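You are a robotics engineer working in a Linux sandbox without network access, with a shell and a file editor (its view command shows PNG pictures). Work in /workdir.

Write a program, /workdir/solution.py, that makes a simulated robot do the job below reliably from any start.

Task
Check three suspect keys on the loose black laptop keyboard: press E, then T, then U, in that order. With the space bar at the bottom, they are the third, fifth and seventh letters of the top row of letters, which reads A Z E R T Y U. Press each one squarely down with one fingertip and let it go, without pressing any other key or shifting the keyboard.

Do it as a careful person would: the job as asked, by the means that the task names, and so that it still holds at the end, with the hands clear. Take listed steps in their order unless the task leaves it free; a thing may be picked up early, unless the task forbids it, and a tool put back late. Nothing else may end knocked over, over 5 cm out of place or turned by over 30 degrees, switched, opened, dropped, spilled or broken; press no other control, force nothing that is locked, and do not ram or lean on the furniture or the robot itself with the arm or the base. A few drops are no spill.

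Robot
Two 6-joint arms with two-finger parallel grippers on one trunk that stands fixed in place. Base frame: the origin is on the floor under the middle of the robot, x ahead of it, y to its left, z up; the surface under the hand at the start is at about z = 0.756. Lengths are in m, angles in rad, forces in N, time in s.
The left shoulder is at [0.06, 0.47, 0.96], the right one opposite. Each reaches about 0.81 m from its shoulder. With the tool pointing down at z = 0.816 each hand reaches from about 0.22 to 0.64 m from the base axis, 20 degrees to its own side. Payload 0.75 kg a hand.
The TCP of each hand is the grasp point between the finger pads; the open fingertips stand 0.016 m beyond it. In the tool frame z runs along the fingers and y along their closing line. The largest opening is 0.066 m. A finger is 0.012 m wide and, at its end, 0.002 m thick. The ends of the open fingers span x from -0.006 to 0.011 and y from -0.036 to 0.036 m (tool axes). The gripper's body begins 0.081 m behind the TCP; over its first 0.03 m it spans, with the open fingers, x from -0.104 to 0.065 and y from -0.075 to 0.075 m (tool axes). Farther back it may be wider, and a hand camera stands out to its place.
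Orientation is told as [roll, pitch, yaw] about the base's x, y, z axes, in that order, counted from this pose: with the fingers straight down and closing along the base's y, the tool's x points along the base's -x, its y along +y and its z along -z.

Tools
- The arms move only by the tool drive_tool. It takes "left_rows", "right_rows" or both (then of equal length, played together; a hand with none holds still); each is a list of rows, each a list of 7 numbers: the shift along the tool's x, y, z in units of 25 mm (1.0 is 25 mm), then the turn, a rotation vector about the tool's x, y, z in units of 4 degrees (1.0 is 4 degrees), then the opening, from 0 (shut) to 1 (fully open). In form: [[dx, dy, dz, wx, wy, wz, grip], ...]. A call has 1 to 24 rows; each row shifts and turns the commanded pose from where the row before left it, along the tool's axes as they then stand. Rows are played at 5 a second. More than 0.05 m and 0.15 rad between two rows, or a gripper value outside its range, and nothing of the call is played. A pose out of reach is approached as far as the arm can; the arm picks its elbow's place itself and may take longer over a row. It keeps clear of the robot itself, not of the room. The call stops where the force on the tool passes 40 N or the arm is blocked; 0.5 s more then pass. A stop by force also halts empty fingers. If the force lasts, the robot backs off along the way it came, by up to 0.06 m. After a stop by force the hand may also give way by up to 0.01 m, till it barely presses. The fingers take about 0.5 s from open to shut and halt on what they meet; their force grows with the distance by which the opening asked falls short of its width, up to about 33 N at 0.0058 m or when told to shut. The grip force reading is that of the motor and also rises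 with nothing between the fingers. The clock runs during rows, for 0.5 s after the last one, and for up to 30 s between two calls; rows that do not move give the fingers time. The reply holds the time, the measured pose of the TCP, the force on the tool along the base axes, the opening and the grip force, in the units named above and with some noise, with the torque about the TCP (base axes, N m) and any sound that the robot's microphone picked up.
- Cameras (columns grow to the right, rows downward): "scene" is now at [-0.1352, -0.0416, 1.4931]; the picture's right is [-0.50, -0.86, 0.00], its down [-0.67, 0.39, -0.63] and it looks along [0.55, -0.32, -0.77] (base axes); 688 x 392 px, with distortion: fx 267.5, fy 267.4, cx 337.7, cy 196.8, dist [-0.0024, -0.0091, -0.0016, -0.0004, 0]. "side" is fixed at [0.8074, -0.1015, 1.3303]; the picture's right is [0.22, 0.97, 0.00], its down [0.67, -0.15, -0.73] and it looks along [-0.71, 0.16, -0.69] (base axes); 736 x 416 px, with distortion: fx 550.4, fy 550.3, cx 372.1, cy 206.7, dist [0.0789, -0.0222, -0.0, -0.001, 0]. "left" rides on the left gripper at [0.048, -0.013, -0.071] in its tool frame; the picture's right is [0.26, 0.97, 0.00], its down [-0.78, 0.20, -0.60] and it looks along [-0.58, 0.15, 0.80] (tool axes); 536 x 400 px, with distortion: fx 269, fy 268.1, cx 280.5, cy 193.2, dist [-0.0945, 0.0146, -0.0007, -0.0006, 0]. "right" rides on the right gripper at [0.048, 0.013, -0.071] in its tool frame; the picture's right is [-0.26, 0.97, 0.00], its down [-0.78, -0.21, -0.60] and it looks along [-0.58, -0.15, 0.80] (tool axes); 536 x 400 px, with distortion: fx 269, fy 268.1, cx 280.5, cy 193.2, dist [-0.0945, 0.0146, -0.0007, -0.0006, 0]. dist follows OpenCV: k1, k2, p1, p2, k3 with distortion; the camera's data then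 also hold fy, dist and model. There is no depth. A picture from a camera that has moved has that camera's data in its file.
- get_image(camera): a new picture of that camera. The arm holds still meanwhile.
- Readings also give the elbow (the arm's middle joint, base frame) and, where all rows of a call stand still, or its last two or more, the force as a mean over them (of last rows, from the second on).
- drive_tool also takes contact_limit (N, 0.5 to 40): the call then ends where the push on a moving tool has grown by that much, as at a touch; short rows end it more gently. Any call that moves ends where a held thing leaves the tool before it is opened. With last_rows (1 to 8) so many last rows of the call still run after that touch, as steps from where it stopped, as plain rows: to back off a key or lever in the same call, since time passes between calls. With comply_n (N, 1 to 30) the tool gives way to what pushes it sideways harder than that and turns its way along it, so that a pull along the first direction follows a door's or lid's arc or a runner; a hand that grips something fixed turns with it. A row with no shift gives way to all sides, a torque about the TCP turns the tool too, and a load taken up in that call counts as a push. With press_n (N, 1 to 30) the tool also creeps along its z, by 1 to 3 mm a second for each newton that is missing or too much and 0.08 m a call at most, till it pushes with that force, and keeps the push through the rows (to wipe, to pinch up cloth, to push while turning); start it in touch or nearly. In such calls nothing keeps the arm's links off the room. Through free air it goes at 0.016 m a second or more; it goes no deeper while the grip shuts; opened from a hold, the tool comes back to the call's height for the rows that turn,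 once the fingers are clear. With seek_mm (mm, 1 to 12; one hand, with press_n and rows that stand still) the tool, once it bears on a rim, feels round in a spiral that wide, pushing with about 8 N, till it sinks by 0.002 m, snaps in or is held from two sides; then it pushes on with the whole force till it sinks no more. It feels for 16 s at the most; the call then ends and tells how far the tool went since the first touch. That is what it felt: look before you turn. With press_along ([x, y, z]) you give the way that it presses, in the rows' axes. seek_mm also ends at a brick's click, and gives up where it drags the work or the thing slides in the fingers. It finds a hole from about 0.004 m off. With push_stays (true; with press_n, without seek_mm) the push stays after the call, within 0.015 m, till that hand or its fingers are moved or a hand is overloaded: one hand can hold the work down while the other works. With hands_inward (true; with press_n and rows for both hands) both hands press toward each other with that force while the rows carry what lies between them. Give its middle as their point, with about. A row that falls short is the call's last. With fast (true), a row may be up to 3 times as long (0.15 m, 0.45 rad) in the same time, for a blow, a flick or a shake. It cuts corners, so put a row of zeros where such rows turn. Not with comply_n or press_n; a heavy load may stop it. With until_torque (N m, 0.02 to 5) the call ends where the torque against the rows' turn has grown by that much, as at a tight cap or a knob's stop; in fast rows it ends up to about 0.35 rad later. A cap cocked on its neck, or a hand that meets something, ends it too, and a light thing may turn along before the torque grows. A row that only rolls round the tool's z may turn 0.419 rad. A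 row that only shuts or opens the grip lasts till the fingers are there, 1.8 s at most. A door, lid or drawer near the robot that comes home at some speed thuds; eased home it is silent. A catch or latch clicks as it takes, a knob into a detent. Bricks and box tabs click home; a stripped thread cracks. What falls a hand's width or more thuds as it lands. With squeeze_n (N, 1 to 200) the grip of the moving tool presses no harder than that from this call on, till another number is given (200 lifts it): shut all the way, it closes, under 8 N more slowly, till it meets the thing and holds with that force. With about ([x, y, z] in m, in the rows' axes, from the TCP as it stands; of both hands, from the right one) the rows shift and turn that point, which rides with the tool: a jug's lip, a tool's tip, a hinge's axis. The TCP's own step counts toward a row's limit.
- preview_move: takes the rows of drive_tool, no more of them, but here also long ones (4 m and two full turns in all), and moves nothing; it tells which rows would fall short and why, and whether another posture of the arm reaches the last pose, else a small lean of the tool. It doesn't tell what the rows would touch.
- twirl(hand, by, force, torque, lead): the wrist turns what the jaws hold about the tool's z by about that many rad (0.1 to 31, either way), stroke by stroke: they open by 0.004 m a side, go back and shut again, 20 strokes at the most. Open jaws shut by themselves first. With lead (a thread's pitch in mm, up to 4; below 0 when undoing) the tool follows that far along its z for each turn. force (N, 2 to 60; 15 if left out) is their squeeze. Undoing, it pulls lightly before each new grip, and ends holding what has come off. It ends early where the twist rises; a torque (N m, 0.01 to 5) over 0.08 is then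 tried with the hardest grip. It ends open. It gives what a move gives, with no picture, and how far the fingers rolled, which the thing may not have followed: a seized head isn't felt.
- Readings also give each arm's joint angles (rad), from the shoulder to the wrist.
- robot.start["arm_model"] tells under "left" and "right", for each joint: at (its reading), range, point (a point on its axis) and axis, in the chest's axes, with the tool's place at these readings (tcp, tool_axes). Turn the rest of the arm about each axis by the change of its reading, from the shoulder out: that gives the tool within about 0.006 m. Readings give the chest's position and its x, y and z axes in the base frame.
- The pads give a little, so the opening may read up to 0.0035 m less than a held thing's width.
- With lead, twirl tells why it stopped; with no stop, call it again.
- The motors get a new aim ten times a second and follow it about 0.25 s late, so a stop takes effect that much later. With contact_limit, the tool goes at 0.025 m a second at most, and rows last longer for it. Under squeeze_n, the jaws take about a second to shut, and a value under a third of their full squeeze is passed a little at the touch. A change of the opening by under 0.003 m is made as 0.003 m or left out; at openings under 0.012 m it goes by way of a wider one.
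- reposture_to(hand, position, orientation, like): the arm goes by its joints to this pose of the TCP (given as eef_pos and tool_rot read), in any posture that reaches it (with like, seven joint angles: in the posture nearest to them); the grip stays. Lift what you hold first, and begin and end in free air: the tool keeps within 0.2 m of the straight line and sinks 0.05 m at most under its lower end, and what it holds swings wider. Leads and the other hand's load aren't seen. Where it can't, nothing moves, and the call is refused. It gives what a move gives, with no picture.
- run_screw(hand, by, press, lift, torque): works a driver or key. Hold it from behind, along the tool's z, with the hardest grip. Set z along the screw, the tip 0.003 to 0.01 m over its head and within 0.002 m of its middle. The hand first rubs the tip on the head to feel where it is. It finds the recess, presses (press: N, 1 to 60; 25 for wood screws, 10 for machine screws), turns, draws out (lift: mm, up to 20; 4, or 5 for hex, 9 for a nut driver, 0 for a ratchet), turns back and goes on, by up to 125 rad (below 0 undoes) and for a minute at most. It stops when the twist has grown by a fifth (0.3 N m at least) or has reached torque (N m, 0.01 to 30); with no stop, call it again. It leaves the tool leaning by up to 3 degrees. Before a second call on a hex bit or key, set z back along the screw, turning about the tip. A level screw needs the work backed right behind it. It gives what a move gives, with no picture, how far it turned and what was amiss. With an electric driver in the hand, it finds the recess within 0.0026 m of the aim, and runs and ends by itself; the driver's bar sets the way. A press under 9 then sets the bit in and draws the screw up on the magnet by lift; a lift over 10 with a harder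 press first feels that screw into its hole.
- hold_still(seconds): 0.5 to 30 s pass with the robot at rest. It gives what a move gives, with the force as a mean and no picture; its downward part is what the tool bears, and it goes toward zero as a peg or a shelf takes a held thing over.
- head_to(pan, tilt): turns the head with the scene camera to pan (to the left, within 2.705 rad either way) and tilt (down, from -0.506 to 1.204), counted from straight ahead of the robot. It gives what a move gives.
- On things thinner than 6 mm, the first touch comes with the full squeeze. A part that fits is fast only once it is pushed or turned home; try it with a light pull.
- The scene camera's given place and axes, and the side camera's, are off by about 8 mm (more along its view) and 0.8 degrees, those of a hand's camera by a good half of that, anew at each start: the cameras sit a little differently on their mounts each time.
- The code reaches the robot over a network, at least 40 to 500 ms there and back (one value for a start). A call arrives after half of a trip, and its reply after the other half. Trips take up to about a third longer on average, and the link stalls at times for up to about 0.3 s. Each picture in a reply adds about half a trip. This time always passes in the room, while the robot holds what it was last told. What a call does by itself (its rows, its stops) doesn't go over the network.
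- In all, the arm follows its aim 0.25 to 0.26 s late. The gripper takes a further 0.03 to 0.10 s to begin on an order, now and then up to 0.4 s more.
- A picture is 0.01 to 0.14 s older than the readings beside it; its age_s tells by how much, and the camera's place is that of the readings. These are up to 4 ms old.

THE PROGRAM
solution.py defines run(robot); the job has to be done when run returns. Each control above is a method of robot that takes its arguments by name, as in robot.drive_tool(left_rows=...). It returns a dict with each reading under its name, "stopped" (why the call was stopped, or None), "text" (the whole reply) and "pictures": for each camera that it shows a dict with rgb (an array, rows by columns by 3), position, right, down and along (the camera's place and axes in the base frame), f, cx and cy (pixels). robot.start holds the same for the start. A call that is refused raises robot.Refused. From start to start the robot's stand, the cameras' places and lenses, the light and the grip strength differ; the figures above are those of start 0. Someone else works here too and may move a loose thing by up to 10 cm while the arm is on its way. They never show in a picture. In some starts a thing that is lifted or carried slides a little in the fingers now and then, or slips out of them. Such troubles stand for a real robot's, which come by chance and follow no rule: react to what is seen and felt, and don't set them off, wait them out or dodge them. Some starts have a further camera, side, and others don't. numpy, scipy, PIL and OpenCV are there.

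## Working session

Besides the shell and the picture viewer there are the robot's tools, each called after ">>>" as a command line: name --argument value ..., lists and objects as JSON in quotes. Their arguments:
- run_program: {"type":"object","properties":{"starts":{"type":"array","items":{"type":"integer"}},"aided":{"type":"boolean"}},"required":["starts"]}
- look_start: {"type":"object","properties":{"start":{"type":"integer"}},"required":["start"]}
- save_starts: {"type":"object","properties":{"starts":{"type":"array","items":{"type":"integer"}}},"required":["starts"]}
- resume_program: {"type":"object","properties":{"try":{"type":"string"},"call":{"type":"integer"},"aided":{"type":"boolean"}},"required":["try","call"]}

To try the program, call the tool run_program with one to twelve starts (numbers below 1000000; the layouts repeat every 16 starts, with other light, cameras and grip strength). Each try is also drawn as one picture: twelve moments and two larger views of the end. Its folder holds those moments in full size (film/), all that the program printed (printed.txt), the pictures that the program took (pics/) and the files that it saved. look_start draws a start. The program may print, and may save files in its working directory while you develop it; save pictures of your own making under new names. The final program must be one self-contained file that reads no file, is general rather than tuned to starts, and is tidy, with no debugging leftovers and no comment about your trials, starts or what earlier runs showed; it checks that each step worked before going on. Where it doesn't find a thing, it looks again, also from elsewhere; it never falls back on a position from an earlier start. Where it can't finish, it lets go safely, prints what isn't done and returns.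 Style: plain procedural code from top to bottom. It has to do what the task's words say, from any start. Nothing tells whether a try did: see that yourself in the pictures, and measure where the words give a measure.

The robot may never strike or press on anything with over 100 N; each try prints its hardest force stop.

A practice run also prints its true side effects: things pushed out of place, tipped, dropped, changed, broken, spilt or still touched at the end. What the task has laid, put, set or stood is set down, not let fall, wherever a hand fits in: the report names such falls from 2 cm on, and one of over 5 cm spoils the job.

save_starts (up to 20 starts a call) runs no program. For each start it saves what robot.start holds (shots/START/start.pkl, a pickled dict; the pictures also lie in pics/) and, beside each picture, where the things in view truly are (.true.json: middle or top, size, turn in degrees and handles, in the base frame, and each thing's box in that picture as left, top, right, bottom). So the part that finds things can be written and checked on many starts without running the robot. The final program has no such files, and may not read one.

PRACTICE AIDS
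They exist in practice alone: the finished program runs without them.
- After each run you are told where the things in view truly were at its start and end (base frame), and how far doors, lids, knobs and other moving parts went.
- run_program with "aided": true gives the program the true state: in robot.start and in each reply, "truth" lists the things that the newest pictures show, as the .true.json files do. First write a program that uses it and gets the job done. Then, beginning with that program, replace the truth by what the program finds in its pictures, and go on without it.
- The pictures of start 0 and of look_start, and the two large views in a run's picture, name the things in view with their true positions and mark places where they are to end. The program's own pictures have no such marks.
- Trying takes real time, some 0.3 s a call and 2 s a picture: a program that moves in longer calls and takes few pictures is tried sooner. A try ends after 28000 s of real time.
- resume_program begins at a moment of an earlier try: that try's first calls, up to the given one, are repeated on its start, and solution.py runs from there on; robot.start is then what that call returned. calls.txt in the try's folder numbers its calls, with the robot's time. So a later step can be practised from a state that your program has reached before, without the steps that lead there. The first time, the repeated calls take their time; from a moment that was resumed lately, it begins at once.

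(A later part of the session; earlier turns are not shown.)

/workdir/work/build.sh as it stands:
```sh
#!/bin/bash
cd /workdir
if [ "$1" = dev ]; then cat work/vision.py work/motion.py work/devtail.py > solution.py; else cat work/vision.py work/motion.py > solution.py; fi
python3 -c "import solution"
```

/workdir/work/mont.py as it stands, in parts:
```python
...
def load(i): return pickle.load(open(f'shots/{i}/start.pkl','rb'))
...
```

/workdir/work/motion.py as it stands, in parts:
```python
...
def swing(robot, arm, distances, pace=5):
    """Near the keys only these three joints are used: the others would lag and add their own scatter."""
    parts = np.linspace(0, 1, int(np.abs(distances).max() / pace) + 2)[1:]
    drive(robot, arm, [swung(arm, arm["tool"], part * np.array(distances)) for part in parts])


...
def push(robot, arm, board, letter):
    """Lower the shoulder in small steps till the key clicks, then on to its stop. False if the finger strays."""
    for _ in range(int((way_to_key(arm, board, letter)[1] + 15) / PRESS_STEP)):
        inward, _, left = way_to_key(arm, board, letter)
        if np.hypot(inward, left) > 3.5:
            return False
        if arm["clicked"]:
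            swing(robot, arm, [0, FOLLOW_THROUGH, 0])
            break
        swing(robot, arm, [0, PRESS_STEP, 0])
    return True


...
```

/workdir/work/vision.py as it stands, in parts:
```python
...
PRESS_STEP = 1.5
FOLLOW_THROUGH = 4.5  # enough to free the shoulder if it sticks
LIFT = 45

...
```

>>> run_program --starts '[17,18,22,23,27,40]'

```text
start 17: the program ran to its end; ended at 71 s after 71 calls; force stops 0; side effects: none; picture: runs/011_start17/film.png
truly, at the start (base frame, m): e key middle [0.476, 0.086, 0.774], slid to -0.0 (shut 0.0, open 0.002); t key middle [0.473, 0.049, 0.774], slid to -0.0 (shut 0.0, open 0.002); u key middle [0.469, 0.012, 0.774], slid to -0.0 (shut 0.0, open 0.002); bottom row eleventh key middle [0.401, -0.102, 0.774], slid to -0.0 (shut 0.0, open 0.002); bottom row tenth key middle [0.403, -0.084, 0.774], slid to -0.0 (shut 0.0, open 0.002); lower row thirteenth key middle [0.421, -0.088, 0.774], slid to -0.0 (shut 0.0, open 0.002); bottom row ninth key middle [0.405, -0.065, 0.774], slid to -0.0 (shut 0.0, open 0.002); lower row fourteenth key middle [0.418, -0.123, 0.774], slid to -0.0 (shut 0.0, open 0.002); bottom row twelfth key middle [0.398, -0.13, 0.774], slid to -0.0 (shut 0.0, open 0.002); home row thirteenth key middle [0.441, -0.083, 0.774], slid to -0.0 (shut 0.0, open 0.002); home row fourteenth key middle [0.437, -0.124, 0.774], slid to -0.0 (shut 0.0, open 0.002); enter key middle [0.448, -0.105, 0.774], slid to -0.0 (shut 0.0, open 0.002); lower row twelfth key middle [0.425, -0.053, 0.774], slid to -0.0 (shut 0.0, open 0.002); lower row fifteenth key middle [0.416, -0.141, 0.774], slid to -0.0 (shut 0.0, open 0.002); bottom row eighth key middle [0.406, -0.047, 0.774],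 slid to -0.0 (shut 0.0, open 0.002); home row twelfth key middle [0.443, -0.064, 0.774], slid to -0.0 (shut 0.0, open 0.002)
truly, at the end (base frame, m): e key middle [0.477, 0.085, 0.774], slid to -0.0 (shut 0.0, open 0.002); t key middle [0.474, 0.048, 0.774], slid to -0.0 (shut 0.0, open 0.002); u key middle [0.47, 0.011, 0.774], slid to -0.0 (shut 0.0, open 0.002); lower row seventeenth key middle [0.404, -0.178, 0.774], slid to -0.0 (shut 0.0, open 0.002); bottom row thirteenth key middle [0.396, -0.159, 0.774], slid to -0.0 (shut 0.0, open 0.002); lower row sixteenth key middle [0.415, -0.16, 0.774], slid to -0.0 (shut 0.0, open 0.002); upper row eighteenth key middle [0.442, -0.182, 0.774], slid to -0.0 (shut 0.0, open 0.002); home row sixteenth key middle [0.434, -0.162, 0.774], slid to -0.0 (shut 0.0, open 0.002); lower row fifteenth key middle [0.417, -0.142, 0.774], slid to -0.0 (shut 0.0, open 0.002); bottom row twelfth key middle [0.399, -0.131, 0.774], slid to -0.0 (shut 0.0, open 0.002); bottom row first key middle [0.427, 0.153, 0.774], slid to -0.0 (shut 0.0, open 0.002); number row eighteenth key middle [0.47, -0.184, 0.774], slid to -0.0 (shut 0.0, open 0.002); upper row seventeenth key middle [0.453, -0.164, 0.774], slid to -0.0 (shut 0.0, open 0.002); home row fifteenth key middle [0.436, -0.144, 0.774], slid to -0.0 (shut 0.0, open 0.002); lower row first key middle [0.446, 0.151, 0.774], slid to -0.0 (shut 0.0, open 0.002); lower row fourteenth key middle [0.419, -0.124, 0.774], slid to -0.0 (shut 0.0, open 0.002)
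truly, parts that move: e key slides from 0 (shut) to 2 (open) mm: -0 at the start, -0 to 1.6 on the way, -0 at the end; t key slides from 0 (shut) to 2 (open) mm: -0 at the start, -0 to 1.6 on the way, -0 at the end; u key slides from 0 (shut) to 2 (open) mm: -0 at the start, -0 to 1.6 on the way, -0 at the end; bottom row eleventh key slides from 0 (shut) to 2 (open) mm: -0 at the start, -0 to -0 on the way, -0 at the end; bottom row tenth key slides from 0 (shut) to 2 (open) mm: -0 at the start, -0 to -0 on the way, -0 at the end; lower row thirteenth key slides from 0 (shut) to 2 (open) mm: -0 at the start, -0 to -0 on the way, -0 at the end; bottom row ninth key slides from 0 (shut) to 2 (open) mm: -0 at the start, -0 to -0 on the way, -0 at the end; lower row fourteenth key slides from 0 (shut) to 2 (open) mm: -0 at the start, -0 to -0 on the way, -0 at the end
try E left down tip [ 0.3 -1.1 -1.1] lean 15
try T left down tip [-0.2 -0.4 -1.0] lean 14
try U left down tip [-0.5 -2.1 -0.4] lean 19
heard ['click', 'click', 'click'] Fmax 27 clock 70.7 calls 72

start 18: the program ran to its end; ended at 72 s after 73 calls; force stops 0; side effects: none; picture: runs/011_start18/film.png
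truly, at the start (base frame, m): e key middle [0.476, 0.075, 0.756], slid to -0.0 (shut 0.0, open 0.002); t key middle [0.48, 0.038, 0.756], slid to -0.0 (shut 0.0, open 0.002); u key middle [0.484, 0.001, 0.756], slid to -0.0 (shut 0.0, open 0.002); bottom row twelfth key middle [0.444, -0.153, 0.756], slid to -0.0 (shut 0.0, open 0.002); bottom row thirteenth key middle [0.447, -0.18, 0.756], slid to -0.0 (shut 0.0, open 0.002); bottom row eleventh key middle [0.441, -0.125, 0.756], slid to -0.0 (shut 0.0, open 0.002); bottom row tenth key middle [0.439, -0.106, 0.756], slid to -0.0 (shut 0.0, open 0.002); lower row fifteenth key middle [0.464, -0.16, 0.756], slid to -0.0 (shut 0.0, open 0.002); lower row fourteenth key middle [0.462, -0.141, 0.756], slid to -0.0 (shut 0.0, open 0.002); lower row sixteenth key middle [0.466, -0.178, 0.756], slid to -0.0 (shut 0.0, open 0.002); lower row seventeenth key middle [0.459, -0.198, 0.756], slid to -0.0 (shut 0.0, open 0.002); bottom row ninth key middle [0.437, -0.088, 0.756], slid to -0.0 (shut 0.0, open 0.002); lower row thirteenth key middle [0.458, -0.107, 0.756], slid to -0.0 (shut 0.0, open 0.002); home row fifteenth key middle [0.483, -0.158, 0.756], slid to -0.0 (shut 0.0, open 0.002); home row fourteenth key middle [0.481, -0.139, 0.756], slid to -0.0 (shut 0.0, open 0.002); home row sixteenth key middle [0.485, -0.176, 0.756], slid to -0.0 (shut 0.0, open 0.002)
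truly, at the end (base frame, m): e key middle [0.476, 0.074, 0.756], slid to -0.0 (shut 0.0, open 0.002); t key middle [0.48, 0.038, 0.756], slid to -0.0 (shut 0.0, open 0.002); u key middle [0.484, 0.001, 0.756], slid to -0.0 (shut 0.0, open 0.002); lower row seventeenth key middle [0.459, -0.198, 0.756], slid to -0.0 (shut 0.0, open 0.002); bottom row thirteenth key middle [0.448, -0.181, 0.756], slid to -0.0 (shut 0.0, open 0.002); lower row sixteenth key middle [0.467, -0.179, 0.756], slid to -0.0 (shut 0.0, open 0.002); bottom row twelfth key middle [0.445, -0.153, 0.756], slid to -0.0 (shut 0.0, open 0.002); lower row fifteenth key middle [0.465, -0.16, 0.756], slid to -0.0 (shut 0.0, open 0.002); upper row eighteenth key middle [0.497, -0.194, 0.756], slid to -0.0 (shut 0.0, open 0.002); bottom row first key middle [0.413, 0.131, 0.756], slid to -0.0 (shut 0.0, open 0.002); home row sixteenth key middle [0.485, -0.177, 0.756], slid to -0.0 (shut 0.0, open 0.002); lower row first key middle [0.432, 0.132, 0.756], slid to -0.0 (shut 0.0, open 0.002); lower row fourteenth key middle [0.463, -0.142, 0.756], slid to -0.0 (shut 0.0, open 0.002); bottom row eleventh key middle [0.442, -0.125, 0.756], slid to -0.0 (shut 0.0, open 0.002); home row fifteenth key middle [0.483, -0.158, 0.756], slid to -0.0 (shut 0.0, open 0.002); upper row seventeenth key middle [0.504, -0.174, 0.756], slid to -0.0 (shut 0.0, open 0.002)
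truly, parts that move: e key slides from 0 (shut) to 2 (open) mm: -0 at the start, -0 to 1.6 on the way, -0 at the end; t key slides from 0 (shut) to 2 (open) mm: -0 at the start, -0 to 1.6 on the way, -0 at the end; u key slides from 0 (shut) to 2 (open) mm: -0 at the start, -0 to 1.6 on the way, -0 at the end; bottom row twelfth key slides from 0 (shut) to 2 (open) mm: -0 at the start, -0 to -0 on the way, -0 at the end; bottom row thirteenth key slides from 0 (shut) to 2 (open) mm: -0 at the start, -0 to -0 on the way, -0 at the end; bottom row eleventh key slides from 0 (shut) to 2 (open) mm: -0 at the start, -0 to -0 on the way, -0 at the end; bottom row tenth key slides from 0 (shut) to 2 (open) mm: -0 at the start, -0 to -0 on the way, -0 at the end; lower row fifteenth key slides from 0 (shut) to 2 (open) mm: -0 at the start, -0 to -0 on the way, -0 at the end
try E left down tip [-1.0 -1.5 -1.5] lean 13
try T left down tip [-0.1  0.5 -1.6] lean 15
try U left down tip [ 1.2  0.8 -1.6] lean 22
heard ['click', 'click', 'click'] Fmax 33 clock 72.4 calls 74

start 22: the program ran to its end; ended at 81 s after 72 calls; force stops 0; side effects: none; picture: runs/011_start22/film.png
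truly, at the start (base frame, m): e key middle [0.426, 0.036, 0.756], slid to -0.0 (shut 0.0, open 0.002); t key middle [0.428, -0.001, 0.756], slid to -0.0 (shut 0.0, open 0.002); u key middle [0.431, -0.038, 0.756], slid to -0.0 (shut 0.0, open 0.002); lower row thirteenth key middle [0.4, -0.145, 0.756], slid to -0.0 (shut 0.0, open 0.002); bottom row tenth key middle [0.381, -0.143, 0.756], slid to -0.0 (shut 0.0, open 0.002); bottom row ninth key middle [0.379, -0.125, 0.756], slid to -0.0 (shut 0.0, open 0.002); home row thirteenth key middle [0.418, -0.136, 0.756], slid to -0.0 (shut 0.0, open 0.002); bottom row eleventh key middle [0.382, -0.162, 0.756], slid to -0.0 (shut 0.0, open 0.002); lower row twelfth key middle [0.397, -0.11, 0.756], slid to -0.0 (shut 0.0, open 0.002); home row twelfth key middle [0.417, -0.118, 0.756], slid to -0.0 (shut 0.0, open 0.002); bottom row eighth key middle [0.378, -0.106, 0.756], slid to -0.0 (shut 0.0, open 0.002); enter key middle [0.429, -0.157, 0.756], slid to -0.0 (shut 0.0, open 0.002); lower row fourteenth key middle [0.402, -0.179, 0.756], slid to -0.0 (shut 0.0, open 0.002); upper row thirteenth key middle [0.437, -0.131, 0.756], slid to -0.0 (shut 0.0, open 0.002); m key middle [0.416, -0.099, 0.756], slid to -0.0 (shut 0.0, open 0.002); lower row eleventh key middle [0.396, -0.091, 0.756], slid to -0.0 (shut 0.0, open 0.002)
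truly, at the end (base frame, m): e key middle [0.426, 0.036, 0.756], slid to -0.0 (shut 0.0, open 0.002); t key middle [0.428, -0.001, 0.756], slid to -0.0 (shut 0.0, open 0.002); u key middle [0.431, -0.038, 0.756], slid to -0.0 (shut 0.0, open 0.002); lower row seventeenth key middle [0.396, -0.236, 0.756], slid to -0.0 (shut 0.0, open 0.002); bottom row thirteenth key middle [0.386, -0.218, 0.756], slid to -0.0 (shut 0.0, open 0.002); lower row sixteenth key middle [0.404, -0.217, 0.756], slid to -0.0 (shut 0.0, open 0.002); bottom row twelfth key middle [0.384, -0.19, 0.756], slid to -0.0 (shut 0.0, open 0.002); upper row eighteenth key middle [0.434, -0.233, 0.756], slid to -0.0 (shut 0.0, open 0.002); lower row fifteenth key middle [0.403, -0.198, 0.756], slid to -0.0 (shut 0.0, open 0.002); home row sixteenth key middle [0.423, -0.215, 0.756], slid to -0.0 (shut 0.0, open 0.002); home row fifteenth key middle [0.422, -0.197, 0.756], slid to -0.0 (shut 0.0, open 0.002); lower row fourteenth key middle [0.402, -0.18, 0.756], slid to -0.0 (shut 0.0, open 0.002); upper row seventeenth key middle [0.442, -0.214, 0.756], slid to -0.0 (shut 0.0, open 0.002); bottom row eleventh key middle [0.382, -0.162, 0.756], slid to -0.0 (shut 0.0, open 0.002); number row eighteenth key middle [0.462, -0.232, 0.756], slid to -0.0 (shut 0.0, open 0.002); home row fourteenth key middle [0.421, -0.178, 0.756], slid to -0.0 (shut 0.0, open 0.002)
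truly, parts that move: e key slides from 0 (shut) to 2 (open) mm: -0 at the start, -0 to 1.6 on the way, -0 at the end; t key slides from 0 (shut) to 2 (open) mm: -0 at the start, -0 to 1.6 on the way, -0 at the end; u key slides from 0 (shut) to 2 (open) mm: -0 at the start, -0 to 1.6 on the way, -0 at the end; lower row thirteenth key slides from 0 (shut) to 2 (open) mm: -0 at the start, -0 to -0 on the way, -0 at the end; bottom row tenth key slides from 0 (shut) to 2 (open) mm: -0 at the start, -0 to -0 on the way, -0 at the end; bottom row ninth key slides from 0 (shut) to 2 (open) mm: -0 at the start, -0 to -0 on the way, -0 at the end; home row thirteenth key slides from 0 (shut) to 2 (open) mm: -0 at the start, -0 to -0 on the way, -0 at the end; bottom row eleventh key slides from 0 (shut) to 2 (open) mm: -0 at the start, -0 to -0 on the way, -0 at the end
try E left down tip [-1.6 -1.2 -1.5] lean 13
try T left down tip [-0.3  0.1 -1.8] lean 15
try U right down tip [ 1.9 -0.6 -1.4] lean 13
heard ['click', 'click', 'click'] Fmax 28 clock 81.3 calls 73

start 23: the program ran to its end; ended at 81 s after 72 calls; force stops 0; side effects: none; picture: runs/011_start23/film.png
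truly, at the start (base frame, m): e key middle [0.425, 0.108, 0.759], slid to -0.0 (shut 0.0, open 0.002); t key middle [0.427, 0.071, 0.759], slid to -0.0 (shut 0.0, open 0.002); u key middle [0.428, 0.034, 0.759], slid to -0.0 (shut 0.0, open 0.002); bottom row eleventh key middle [0.377, -0.089, 0.759], slid to -0.0 (shut 0.0, open 0.002); bottom row tenth key middle [0.376, -0.071, 0.759], slid to -0.0 (shut 0.0, open 0.002); bottom row ninth key middle [0.375, -0.052, 0.759], slid to -0.0 (shut 0.0, open 0.002); bottom row twelfth key middle [0.378, -0.117, 0.759], slid to -0.0 (shut 0.0, open 0.002); lower row thirteenth key middle [0.395, -0.072, 0.759], slid to -0.0 (shut 0.0, open 0.002); lower row fourteenth key middle [0.397, -0.107, 0.759], slid to -0.0 (shut 0.0, open 0.002); bottom row eighth key middle [0.375, -0.034, 0.759], slid to -0.0 (shut 0.0, open 0.002); lower row twelfth key middle [0.394, -0.038, 0.759], slid to -0.0 (shut 0.0, open 0.002); lower row fifteenth key middle [0.397, -0.126, 0.759], slid to -0.0 (shut 0.0, open 0.002); home row thirteenth key middle [0.414, -0.065, 0.759], slid to -0.0 (shut 0.0, open 0.002); bottom row thirteenth key middle [0.379, -0.145, 0.759], slid to -0.0 (shut 0.0, open 0.002); home row fourteenth key middle [0.416, -0.106, 0.759], slid to -0.0 (shut 0.0, open 0.002); bottom row seventh key middle [0.374, -0.015, 0.759], slid to -0.0 (shut 0.0, open 0.002)
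truly, at the end (base frame, m): e key middle [0.425, 0.108, 0.759], slid to -0.0 (shut 0.0, open 0.002); t key middle [0.427, 0.071, 0.759], slid to -0.0 (shut 0.0, open 0.002); u key middle [0.428, 0.034, 0.759], slid to -0.0 (shut 0.0, open 0.002); bottom row first key middle [0.366, 0.168, 0.759], slid to -0.0 (shut 0.0, open 0.002); lower row first key middle [0.384, 0.169, 0.759], slid to -0.0 (shut 0.0, open 0.002); lower row seventeenth key middle [0.39, -0.163, 0.759], slid to -0.0 (shut 0.0, open 0.002); bottom row second key middle [0.366, 0.148, 0.759], slid to -0.0 (shut 0.0, open 0.002); home row first key middle [0.404, 0.165, 0.759], slid to -0.0 (shut 0.0, open 0.002); bottom row thirteenth key middle [0.379, -0.145, 0.759], slid to -0.0 (shut 0.0, open 0.002); lower row second key middle [0.385, 0.148, 0.759], slid to -0.0 (shut 0.0, open 0.002); upper row first key middle [0.422, 0.168, 0.759], slid to -0.0 (shut 0.0, open 0.002); lower row sixteenth key middle [0.398, -0.144, 0.759], slid to -0.0 (shut 0.0, open 0.002); upper row eighteenth key middle [0.427, -0.161, 0.759], slid to -0.0 (shut 0.0, open 0.002); number row first key middle [0.441, 0.173, 0.759], slid to -0.0 (shut 0.0, open 0.002); bottom row third key middle [0.367, 0.129, 0.759], slid to -0.0 (shut 0.0, open 0.002); home row sixteenth key middle [0.417, -0.143, 0.759], slid to -0.0 (shut 0.0, open 0.002)
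truly, parts that move: e key slides from 0 (shut) to 2 (open) mm: -0 at the start, -0 to 1.6 on the way, -0 at the end; t key slides from 0 (shut) to 2 (open) mm: -0 at the start, -0 to 1.6 on the way, -0 at the end; u key slides from 0 (shut) to 2 (open) mm: -0 at the start, -0 to 1.6 on the way, -0 at the end; bottom row eleventh key slides from 0 (shut) to 2 (open) mm: -0 at the start, -0 to -0 on the way, -0 at the end; bottom row tenth key slides from 0 (shut) to 2 (open) mm: -0 at the start, -0 to -0 on the way, -0 at the end; bottom row ninth key slides from 0 (shut) to 2 (open) mm: -0 at the start, -0 to -0 on the way, -0 at the end; bottom row twelfth key slides from 0 (shut) to 2 (open) mm: -0 at the start, -0 to -0 on the way, -0 at the end; lower row thirteenth key slides from 0 (shut) to 2 (open) mm: -0 at the start, -0 to -0 on the way, -0 at the end
try E left down tip [ 0.3 -1.4 -1.9] lean 14
try T left down tip [-1.4 -0.7 -1.8] lean 12
try U left down tip [-0.2 -0.4 -1.7] lean 12
heard ['click', 'click', 'click'] Fmax 28 clock 81.1 calls 73

start 27: the program ran to its end; ended at 83 s after 74 calls; force stops 0; side effects: none; picture: runs/011_start27/film.png
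truly, at the start (base frame, m): e key middle [0.46, 0.047, 0.767], slid to -0.0 (shut 0.0, open 0.002); t key middle [0.461, 0.01, 0.767], slid to -0.0 (shut 0.0, open 0.002); u key middle [0.462, -0.027, 0.767], slid to -0.0 (shut 0.0, open 0.002); bottom row tenth key middle [0.408, -0.13, 0.767], slid to -0.0 (shut 0.0, open 0.002); bottom row ninth key middle [0.408, -0.112, 0.767], slid to -0.0 (shut 0.0, open 0.002); bottom row eleventh key middle [0.409, -0.149, 0.767], slid to -0.0 (shut 0.0, open 0.002); lower row thirteenth key middle [0.427, -0.132, 0.767], slid to -0.0 (shut 0.0, open 0.002); bottom row eighth key middle [0.407, -0.093, 0.767], slid to -0.0 (shut 0.0, open 0.002); lower row twelfth key middle [0.426, -0.097, 0.767], slid to -0.0 (shut 0.0, open 0.002); home row thirteenth key middle [0.446, -0.125, 0.767], slid to -0.0 (shut 0.0, open 0.002); home row twelfth key middle [0.446, -0.106, 0.767], slid to -0.0 (shut 0.0, open 0.002); lower row fourteenth key middle [0.429, -0.167, 0.767], slid to -0.0 (shut 0.0, open 0.002); bottom row seventh key middle [0.407, -0.075, 0.767], slid to -0.0 (shut 0.0, open 0.002); lower row eleventh key middle [0.426, -0.079, 0.767], slid to -0.0 (shut 0.0, open 0.002); bottom row twelfth key middle [0.41, -0.177, 0.767], slid to -0.0 (shut 0.0, open 0.002); m key middle [0.445, -0.088, 0.767], slid to -0.0 (shut 0.0, open 0.002)
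truly, at the end (base frame, m): e key middle [0.46, 0.047, 0.767], slid to -0.0 (shut 0.0, open 0.002); t key middle [0.461, 0.01, 0.767], slid to -0.0 (shut 0.0, open 0.002); u key middle [0.462, -0.027, 0.767], slid to -0.0 (shut 0.0, open 0.002); lower row seventeenth key middle [0.421, -0.223, 0.767], slid to -0.0 (shut 0.0, open 0.002); bottom row thirteenth key middle [0.411, -0.205, 0.767], slid to -0.0 (shut 0.0, open 0.002); lower row sixteenth key middle [0.43, -0.204, 0.767], slid to -0.0 (shut 0.0, open 0.002); bottom row twelfth key middle [0.41, -0.177, 0.767], slid to -0.0 (shut 0.0, open 0.002); upper row eighteenth key middle [0.459, -0.222, 0.767], slid to -0.0 (shut 0.0, open 0.002); lower row fifteenth key middle [0.429, -0.186, 0.767], slid to -0.0 (shut 0.0, open 0.002); home row sixteenth key middle [0.449, -0.204, 0.767], slid to -0.0 (shut 0.0, open 0.002); home row fifteenth key middle [0.448, -0.185, 0.767], slid to -0.0 (shut 0.0, open 0.002); lower row fourteenth key middle [0.429, -0.167, 0.767], slid to -0.0 (shut 0.0, open 0.002); upper row seventeenth key middle [0.467, -0.203, 0.767], slid to -0.0 (shut 0.0, open 0.002); bottom row eleventh key middle [0.409, -0.149, 0.767], slid to -0.0 (shut 0.0, open 0.002); number row eighteenth key middle [0.487, -0.221, 0.767], slid to -0.0 (shut 0.0, open 0.002); home row fourteenth key middle [0.447, -0.167, 0.767], slid to -0.0 (shut 0.0, open 0.002)
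truly, parts that move: e key slides from 0 (shut) to 2 (open) mm: -0 at the start, -0 to 1.6 on the way, -0 at the end; t key slides from 0 (shut) to 2 (open) mm: -0 at the start, -0 to 1.6 on the way, -0 at the end; u key slides from 0 (shut) to 2 (open) mm: -0 at the start, -0 to 1.6 on the way, -0 at the end; bottom row tenth key slides from 0 (shut) to 2 (open) mm: -0 at the start, -0 to -0 on the way, -0 at the end; bottom row ninth key slides from 0 (shut) to 2 (open) mm: -0 at the start, -0 to -0 on the way, -0 at the end; bottom row eleventh key slides from 0 (shut) to 2 (open) mm: -0 at the start, -0 to -0 on the way, -0 at the end; lower row thirteenth key slides from 0 (shut) to 2 (open) mm: -0 at the start, -0 to -0 on the way, -0 at the end; bottom row eighth key slides from 0 (shut) to 2 (open) mm: -0 at the start, -0 to -0 on the way, -0 at the end
try E left down tip [-0.4 -1.4 -1.6] lean 13
try T left down tip [ 1.4  0.4 -2.1] lean 18
try U right down tip [-0.6 -0.2 -1.3] lean 14
heard ['click', 'click', 'click'] Fmax 33 clock 83.2 calls 75

start 40: the program ran to its end; ended at 95 s after 79 calls; force stops 0; side effects: none; picture: runs/011_start40/film.png
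truly, at the start (base frame, m): e key middle [0.472, 0.009, 0.769], slid to -0.0 (shut 0.0, open 0.002); t key middle [0.467, -0.028, 0.769], slid to -0.0 (shut 0.0, open 0.002); u key middle [0.463, -0.065, 0.769], slid to -0.0 (shut 0.0, open 0.002); bottom row first key middle [0.423, 0.078, 0.769], slid to -0.0 (shut 0.0, open 0.002); lower row first key middle [0.441, 0.075, 0.769], slid to -0.0 (shut 0.0, open 0.002); bottom row second key middle [0.42, 0.058, 0.769], slid to -0.0 (shut 0.0, open 0.002); lower row second key middle [0.439, 0.055, 0.769], slid to -0.0 (shut 0.0, open 0.002); home row first key middle [0.46, 0.069, 0.769], slid to -0.0 (shut 0.0, open 0.002); bottom row third key middle [0.418, 0.039, 0.769], slid to -0.0 (shut 0.0, open 0.002); w key middle [0.437, 0.036, 0.769], slid to -0.0 (shut 0.0, open 0.002); upper row first key middle [0.479, 0.069, 0.769], slid to -0.0 (shut 0.0, open 0.002); q key middle [0.457, 0.043, 0.769], slid to -0.0 (shut 0.0, open 0.002); bottom row fourth key middle [0.416, 0.021, 0.769], slid to -0.0 (shut 0.0, open 0.002); a key middle [0.476, 0.046, 0.769], slid to -0.0 (shut 0.0, open 0.002); number row first key middle [0.498, 0.071, 0.769], slid to -0.0 (shut 0.0, open 0.002); x key middle [0.435, 0.018, 0.769], slid to -0.0 (shut 0.0, open 0.002)
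truly, at the end (base frame, m): e key middle [0.473, 0.01, 0.769], slid to -0.0 (shut 0.0, open 0.002); t key middle [0.468, -0.027, 0.769], slid to -0.0 (shut 0.0, open 0.002); u key middle [0.464, -0.064, 0.769], slid to -0.0 (shut 0.0, open 0.002); lower row seventeenth key middle [0.394, -0.252, 0.769], slid to -0.0 (shut 0.0, open 0.002); bottom row thirteenth key middle [0.387, -0.232, 0.769], slid to -0.0 (shut 0.0, open 0.002); lower row sixteenth key middle [0.405, -0.234, 0.769], slid to -0.0 (shut 0.0, open 0.002); upper row eighteenth key middle [0.431, -0.256, 0.769], slid to -0.0 (shut 0.0, open 0.002); home row sixteenth key middle [0.424, -0.237, 0.769], slid to -0.0 (shut 0.0, open 0.002); bottom row twelfth key middle [0.39, -0.205, 0.769], slid to -0.0 (shut 0.0, open 0.002); lower row fifteenth key middle [0.408, -0.216, 0.769], slid to -0.0 (shut 0.0, open 0.002); home row fifteenth key middle [0.426, -0.218, 0.769], slid to -0.0 (shut 0.0, open 0.002); upper row seventeenth key middle [0.443, -0.239, 0.769], slid to -0.0 (shut 0.0, open 0.002); lower row fourteenth key middle [0.41, -0.198, 0.769], slid to -0.0 (shut 0.0, open 0.002); number row eighteenth key middle [0.459, -0.26, 0.769], slid to -0.0 (shut 0.0, open 0.002); bottom row eleventh key middle [0.393, -0.177, 0.769], slid to -0.0 (shut 0.0, open 0.002); upper row sixteenth key middle [0.445, -0.22, 0.769], slid to -0.0 (shut 0.0, open 0.002)
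truly, parts that move: e key slides from 0 (shut) to 2 (open) mm: -0 at the start, -0 to 1.6 on the way, -0 at the end; t key slides from 0 (shut) to 2 (open) mm: -0 at the start, -0 to 1.6 on the way, -0 at the end; u key slides from 0 (shut) to 2 (open) mm: -0 at the start, -0 to 1.6 on the way, -0 at the end; bottom row first key slides from 0 (shut) to 2 (open) mm: -0 at the start, -0 to -0 on the way, -0 at the end; lower row first key slides from 0 (shut) to 2 (open) mm: -0 at the start, -0 to -0 on the way, -0 at the end; bottom row second key slides from 0 (shut) to 2 (open) mm: -0 at the start, -0 to -0 on the way, -0 at the end; lower row second key slides from 0 (shut) to 2 (open) mm: -0 at the start, -0 to -0 on the way, -0 at the end; home row first key slides from 0 (shut) to 2 (open) mm: -0 at the start, -0 to -0 on the way, -0 at the end
try E left down tip [ 0.3  0.2 -2.1] lean 19
try T right down tip [ 0.4  0.2 -1.6] lean 15
try U right down tip [ 0.0  0.1 -1.1] lean 13
heard ['click', 'click', 'click'] Fmax 30 clock 94.8 calls 80
```

```bash
cd /workdir; for r in 011_start17 011_start40 011_start18 011_start22; do echo $r; grep -B1 -E "CLICK|^try" runs/$r/trace.txt | grep -vE "^--|SEE|pressed" | cut -c1-100; done
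```

```text
011_start17
      swing [0.0 1.5 0.0] went [-0.1  0.4  0.1] F 16 
      swing [0.0 1.5 0.0] went [ 0.0  0.8 -0.1] F 10 CLICK
      swing [0.0 4.5 0.0] went [-0.3  0.2  0.0] F 17 CLICK
      swing [  0.0 -70.0   0.0] went [  1.7 -36.2  -0.7] F 11 CLICK
try E left down tip [ 0.3 -1.1 -1.1] lean 15
      swing [0.0 1.5 0.0] went [-0.1  0.2  0.1] F 8 
      swing [0.0 1.5 0.0] went [-0.2  1.3 -0.3] F 20 CLICK
      swing [0.0 4.5 0.0] went [-0.4  0.2 -0.0] F 26 CLICK
      swing [  0.0 -70.0   0.0] went [  0.5 -33.7   0.8] F 9 CLICK
      swing [  0.0 -36.9   0.0] went [  1.6 -39.1   0.0] F 24 CLICK
try T left down tip [-0.2 -0.4 -1.0] lean 14
      swing [0.0 1.5 0.0] went [-0.1  0.1  0.2] F 5 
      swing [0.0 1.5 0.0] went [-0.4  1.8 -0.2] F 22 CLICK
      swing [0.0 4.5 0.0] went [-0.9  0.6  0.1] F 9 CLICK
      swing [  0.0 -70.0   0.0] went [  2.4 -35.9   0.6] F 23 CLICK
      swing [  0.0 -35.3   0.0] went [  1.9 -33.4   0.0] F 11 CLICK
try U left down tip [-0.5 -2.1 -0.4] lean 19
      swing [  0.0 -75.8   0.0] went [  6.2 -80.7   0.5] F 12 CLICK
011_start40
      swing [0.0 1.5 0.0] went [-0.2  1.5 -0.1] F 16 
      swing [0.0 1.5 0.0] went [0.1 1.1 0.1] F 16 CLICK
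      swing [0.0 4.5 0.0] went [-0.4  0.6  0.1] F 25 CLICK
      swing [  0.0 -70.0   0.0] went [  2.0 -34.5  -0.1] F 13 CLICK
      swing [  0.0 -36.9   0.0] went [  1.7 -37.1  -0.2] F 13 CLICK
try E left down tip [ 0.3  0.2 -2.1] lean 19
      swing [  0.0 -76.0   0.0] went [  5.1 -80.7   0.7] F 13 CLICK
      swing [0.0 1.5 0.0] went [-0.3  1.0  0.1] F 8 
      swing [0.0 1.5 0.0] went [ 0.6  1.6 -0.1] F 8 CLICK
      swing [0.0 4.5 0.0] went [-1.1  0.6 -0.1] F 7 CLICK
      swing [  0.0 -70.0   0.0] went [  2.9 -35.4   0.9] F 8 CLICK
      swing [  0.0 -36.0   0.0] went [  1.6 -41.5  -0.5] F 30 CLICK
try T right down tip [ 0.4  0.2 -1.6] lean 15
      swing [0.0 1.5 0.0] went [ 0.1  1.5 -0.1] F 9 
      swing [0.0 1.5 0.0] went [-0.1  1.6  0.1] F 12 CLICK
      swing [0.0 4.5 0.0] went [-0.7  0.5 -0.1] F 12 CLICK
      swing [  0.0 -70.0   0.0] went [  2.2 -41.0   1.3] F 21 CLICK
try U right down tip [ 0.0  0.1 -1.1] lean 13
      swing [   0.0 -109.2    0.0] went [  10.8 -113.0    0.9] F 14 CLICK
011_start18
      swing [0.0 1.5 0.0] went [-0.7  0.6 -0.0] F 8 
      swing [0.0 1.5 0.0] went [0.7 2.0 0.2] F 23 CLICK
      swing [0.0 4.5 0.0] went [-0.2  0.2 -0.0] F 8 CLICK
      swing [  0.0 -70.0   0.0] went [  1.3 -35.9  -0.7] F 12 CLICK
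      swing [  0.0 -35.5   0.0] went [  1.5 -37.2  -0.4] F 21 CLICK
try E left down tip [-1.0 -1.5 -1.5] lean 13
      swing [0.0 1.5 0.0] went [-0.2  1.8 -0.2] F 15 
      swing [0.0 1.5 0.0] went [-0.2  1.6  0.1] F 20 CLICK
      swing [0.0 4.5 0.0] went [-1.2 -0.0  0.2] F 10 CLICK
      swing [  0.0 -70.0   0.0] went [  2.0 -35.0  -0.3] F 12 CLICK
      swing [  0.0 -36.5   0.0] went [  0.5 -39.7  -0.6] F 32 CLICK
try T left down tip [-0.1  0.5 -1.6] lean 15
      swing [0.0 1.5 0.0] went [-0.1  0.0  0.1] F 9 
      swing [0.0 1.5 0.0] went [-0.0  0.5 -0.0] F 8 CLICK
      swing [0.0 4.5 0.0] went [-0.1  0.7  0.1] F 30 CLICK
      swing [  0.0 -70.0   0.0] went [  0.8 -31.6  -0.5] F 18 CLICK
      swing [  0.0 -39.6   0.0] went [  1.6 -42.9  -0.5] F 31 CLICK
try U left down tip [ 1.2  0.8 -1.6] lean 22
      swing [  0.0 -89.1   0.0] went [  8.1 -94.3  -0.1] F 33 CLICK
011_start22
      swing [0.0 1.5 0.0] went [ 0.0  0.5 -0.1] F 9 
      swing [0.0 1.5 0.0] went [1.1 2.9 0.0] F 23 CLICK
      swing [0.0 4.5 0.0] went [-0.7  0.4  0.1] F 11 CLICK
      swing [  0.0 -70.0   0.0] went [  2.2 -40.4  -0.1] F 12 CLICK
try E left down tip [-1.6 -1.2 -1.5] lean 13
      swing [0.0 1.5 0.0] went [-0.0  1.1 -0.3] F 5 
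      swing [0.0 1.5 0.0] went [ 0.0  1.7 -0.2] F 21 CLICK
      swing [0.0 4.5 0.0] went [ 0.0  0.2 -0.0] F 25 CLICK
      swing [  0.0 -70.0   0.0] went [  1.2 -38.9  -0.4] F 25 CLICK
try T left down tip [-0.3  0.1 -1.8] lean 15
      swing [   0.0 -125.2    0.0] went [  14.7 -131.5    0.8] F 20 CLICK
      swing [0.0 1.5 0.0] went [-0.1  0.9 -0.1] F 8 
      swing [0.0 1.5 0.0] went [1.3 2.4 0.1] F 20 CLICK
      swing [0.0 4.5 0.0] went [-0.3  0.3 -0.0] F 16 CLICK
      swing [  0.0 -70.0   0.0] went [  0.3 -39.1  -0.4] F 14 CLICK
try U right down tip [ 1.9 -0.6 -1.4] lean 13
      swing [   0.0 -122.4    0.0] went [  15.8 -132.0   -0.4] F 22 CLICK
```

```bash
cd /workdir && cat work/jan.py; python3 - <<'E'
import pickle,numpy as np
np.set_printoptions(precision=1,suppress=True,linewidth=200)
L=pickle.load(open('runs/011_start17/log.pkl','rb'))
prev=None
for i,(n,k,r) in enumerate(L):
    if n!='drive_tool': print(i,n) if n!='start' else None; continue
    h='left' if 'left_rows' in k else 'right'
    q=np.array(r[h+'_joint angles'])*1000
    if h=='left':
        if prev is not None and i>8: print(i,len(k[h+'_rows']),q-prev,np.array(r[h+'_wrist_force']),r.get('heard'))
        prev=q
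E
```

```text
import sys,pickle; sys.path.insert(0,'.')
from solution import *
np.set_printoptions(precision=1,suppress=True,linewidth=200)
J=[0,1,3,4,5,6]
def tool_frame(reply, hand):
    return frame(Rotation.from_euler("xyz", reply[hand + "_tool_rot"]).as_matrix() @ TOOL_DOWN, np.array(reply[hand + "_eef_pos"]) * 1000)
def fk(model,q):
    T=np.eye(4)
    for j,a in zip(J,q):
        R=turn(np.array(model['axis'][j])/np.linalg.norm(model['axis'][j])*(a-model['at'][j]));p=np.array(model['point'][j])*1000+[0,0,960]
        T=T@frame(R,p-R@p)
    return T@frame(Rotation.from_matrix(np.array(model['tool_axes']).T).as_matrix(),np.array(model['tcp'])*1000+[0,0,960])
def err(A,B): return np.r_[B[:3,3]-A[:3,3],200*Rotation.from_matrix(B[:3,:3]@A[:3,:3].T).as_rotvec()]
def jac(model,q):
    A=fk(model,q);return np.array([err(A,fk(model,q+1e-5*e))/1e-5 for e in np.eye(6)]).T
def ik(model,T,q):
    for _ in range(30):
        d=np.linalg.solve(jac(model,q),err(fk(model,q),T));q=q+d*min(1,.2/max(abs(d).max(),1e-9))
        if abs(d).max()<1e-6:break
    return q
if __name__=='__main__':
  L=pickle.load(open(sys.argv[1]+'/log.pkl','rb'));h=sys.argv[2];st=L[0][2];model=st['arm_model'][h]
  aim=tool_frame(st,h);q0=np.array(model['at'])[J];qc0=q0
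  for n,k,r in L[1:]:
    if n!='drive_tool' or h+'_rows' not in k: continue
    for row in k[h+'_rows']: aim=aim@frame(turn(np.radians(np.array(row[3:6])*4)),np.array(row[:3])*25)
    q=np.array(r[h+'_joint angles'])[J];qc=ik(model,aim,q)
    Jm=jac(model,q);tau=Jm[:3].T@np.array(r[h+'_wrist_force'])/1000+Jm[3:].T@np.array(r[h+'_moment'])/200
    print('q',(q*1000).round().astype(int)[[1,2,4]],'dqc',((qc-qc0)*1000).round().astype(int),'dq',((q-q0)*1000).round().astype(int),'lag',((qc-q)*1000).round().astype(int),'n',len(k[h+'_rows']),'F',np.array(r[h+'_wrist_force']).round(),'fk-read',(fk(model,q)-tool_frame(r,h))[:3,3],r.get('heard',''))
    q0,qc0=q,qc
3 get_image
5 get_image
7 get_image
9 5 [ 0. 40.  0. 12.  0. -5. -2.] [-10.1   8.6   2.1] None
10 get_image
11 4 [ -2.  28.   0.   0.   0. -18.  -3.] [-10.    7.8   3.4] None
12 1 [-2.  6.  0. -3.  0. -7.  2.] [-15.4  12.7   2.8] None
13 get_image
14 2 [ -3.  10.   0.   0.   0. -14.   0.] [-7.1  5.4  5. ] None
15 1 [ 0.  2.  0.  0.  0.  0. -2.] [-4.5  4.6  5.8] None
16 1 [0. 5. 0. 0. 0. 9. 2.] [-15.7  14.3   1.7] None
17 1 [ 0.  0.  0.  0.  0. -5.  1.] [1.9 0.1 3.6] None
18 get_image
19 1 [ 0.  0.  0.  0.  0. -2.  0.] [-4.1  4.5  4.8] None
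20 1 [2. 2. 0. 0. 0. 0. 0.] [-2.9  3.7  4.8] None
21 1 [ 0.  1.  0.  0.  0. -3.  0.] [-0.1  0.9  5.9] None
22 1 [0. 6. 0. 0. 0. 7. 0.] [-13.7  12.    2.9] None
23 1 [0. 0. 0. 0. 0. 0. 0.] [-11.   10.7   4.1] None
24 1 [0. 1. 0. 0. 0. 0. 0.] [-5.7  5.6  5.3] click
25 1 [-2.  0.  0.  0.  4. -2. -1.] [-11.4  10.    7.3] None
26 get_image
27 5 [  2. -59.   0.   0.  -2.   3.   0.] [ 7.1 -5.5 -6.5] None
28 4 [  45.   18.    0. -199.   -7.   86.   14.] [-19.1  18.2  -1.1] None
29 10 [ 0. 78.  0. -3. -2. 26. -2.] [-9.4  8.4  1.7] None
30 1 [  0.  12.   0.  -4.   0. -10.   0.] [ 2.5 -2.1  4.7] None
31 get_image
32 3 [ 7. 18.  0.  2.  2.  7.  0.] [ 0.6 -0.1  3.8] None
33 1 [ 2.  8.  0.  0. -5.  5.  0.] [-7.6  7.1  2.9] None
34 get_image
35 2 [ 0. 13.  0.  3.  3.  0.  2.] [-12.5  11.8   2.1] None
36 1 [ 0.  1.  0.  0.  0.  2. -2.] [-16.5  15.7   2.7] None
37 1 [-4.  2.  0. -1.  0. -4. -4.] [-7.9  6.3  3.5] None
38 get_image
39 1 [-2.  0.  0.  0.  0. -2. -1.] [-11.3  10.4   4.1] None
40 1 [ 0.  0.  0.  0.  0. -7.  0.] [ 3.3 -3.4  4.5] None
41 1 [ 0.  0.  0.  3.  0. -5.  0.] [ 2.2 -3.4  5.3] None
42 1 [ 0. 11.  0. -5.  0.  9.  7.] [-19.3  16.7   3.5] None
43 1 [ 0. -2.  0.  0.  0.  0.  0.] [-6.7  5.5  5. ] None
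44 1 [0. 2. 0. 0. 0. 0. 0.] [-5.4  4.5  4.6] None
45 1 [0. 1. 0. 0. 0. 0. 0.] [-14.3  12.8   6.2] click
46 1 [ 0.  6.  0. -9.  0.  7.  0.] [-18.9  16.9   7.4] None
47 get_image
48 5 [  0. -56.   0.   2.  -1.  -5.   1.] [ 3.9 -4.  -6.8] None
49 3 [  0. -67.   0.   7.   1.  -6.  -1.] [ 17.1 -16.4  -4.7] None
50 4 [  39.   -1.    0.   -9.    4. -104.   -2.] [-9.1  8.6 -0.8] None
51 9 [  7.  63.   0. -14.   0.  10.  -5.] [-12.2  11.6   2. ] None
52 3 [ 0. 17.  0. -2.  3.  0. -2.] [-14.2  15.9   2.5] None
53 get_image
54 4 [ 5. 26.  0.  2. -5.  4.  0.] [-4.3  6.3  3.6] None
55 1 [ 2.  9.  0. -9.  2. 10.  3.] [-18.   20.5   1.3] None
56 get_image
57 2 [ 0.  9.  0.  0.  0. -7.  0.] [-5.   6.5  4.3] None
58 1 [0. 5. 0. 0. 0. 2. 0.] [-4.   3.3  3.8] None
59 1 [-2.  0.  0.  0. -2.  0.  2.] [-11.6  11.9   3. ] None
60 get_image
61 1 [-2.  0.  0.  4.  0. -4.  0.] [ 3.5 -4.9  4.8] None
62 1 [ 0. -2.  0.  5.  0. -3.  0.] [ 3.8 -4.2  5.2] None
63 1 [-1.  7.  0. -2.  7.  7. -3.] [-17.   17.1   3. ] None
64 1 [ 0.  0.  0.  0.  0. -2. -2.] [-1.4  0.2  4.9] None
65 1 [0. 2. 0. 0. 0. 0. 0.] [-14.8  16.5   3.6] click
66 1 [ 0.  0.  0.  2.  0. -7.  0.] [ 3.3 -4.5  6.7] None
67 get_image
68 5 [  0. -58.   0.   7.  -2.   0.   0.] [ 15.1 -16.3  -5.2] None
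69 3 [  0. -50.   0.  -5.   0.   7.   0.] [ 5.7 -6.  -7.8] None
70 6 [   0. -124.    0.    3.   -1.    2.    2.] [ 7.9 -8.  -4.8] None
71 18 [ -280. -1039.     0.  1058.   -56.   441. -1006.] [11.5 -8.1  2.8] None
```

```bash
cd /workdir && python3 - <<'E'
v=open('work/vision.py').read()
v=v.replace('FOLLOW_THROUGH = 4.5  # enough to free the shoulder if it sticks\n','FOLLOW_THROUGH = (0.6, 4.5, 0)  # the wrist gives way outward under the load, and the shoulder may stick\n')
open('work/vision.py','w').write(v)
s=open('work/motion.py').read()
s=s.replace('swing(robot, arm, [0, FOLLOW_THROUGH, 0])','swing(robot, arm, FOLLOW_THROUGH)')
open('work/motion.py','w').write(s)
E
cat > work/hack.py <<'E'

WRIST_REACH = 500.0
_g2 = glimpse
_N = [0]
def glimpse(picture):
    b = _g2(picture)
    _N[0] += 1
    print("HACK glimpse", _N[0], None if b is None else b[:2, 3].round())
    return None if _N[0] <= 15 else b
E
work/build.sh dev && cat work/hack.py >> solution.py && python3 -c "import solution"
```

```text
(no output)
```

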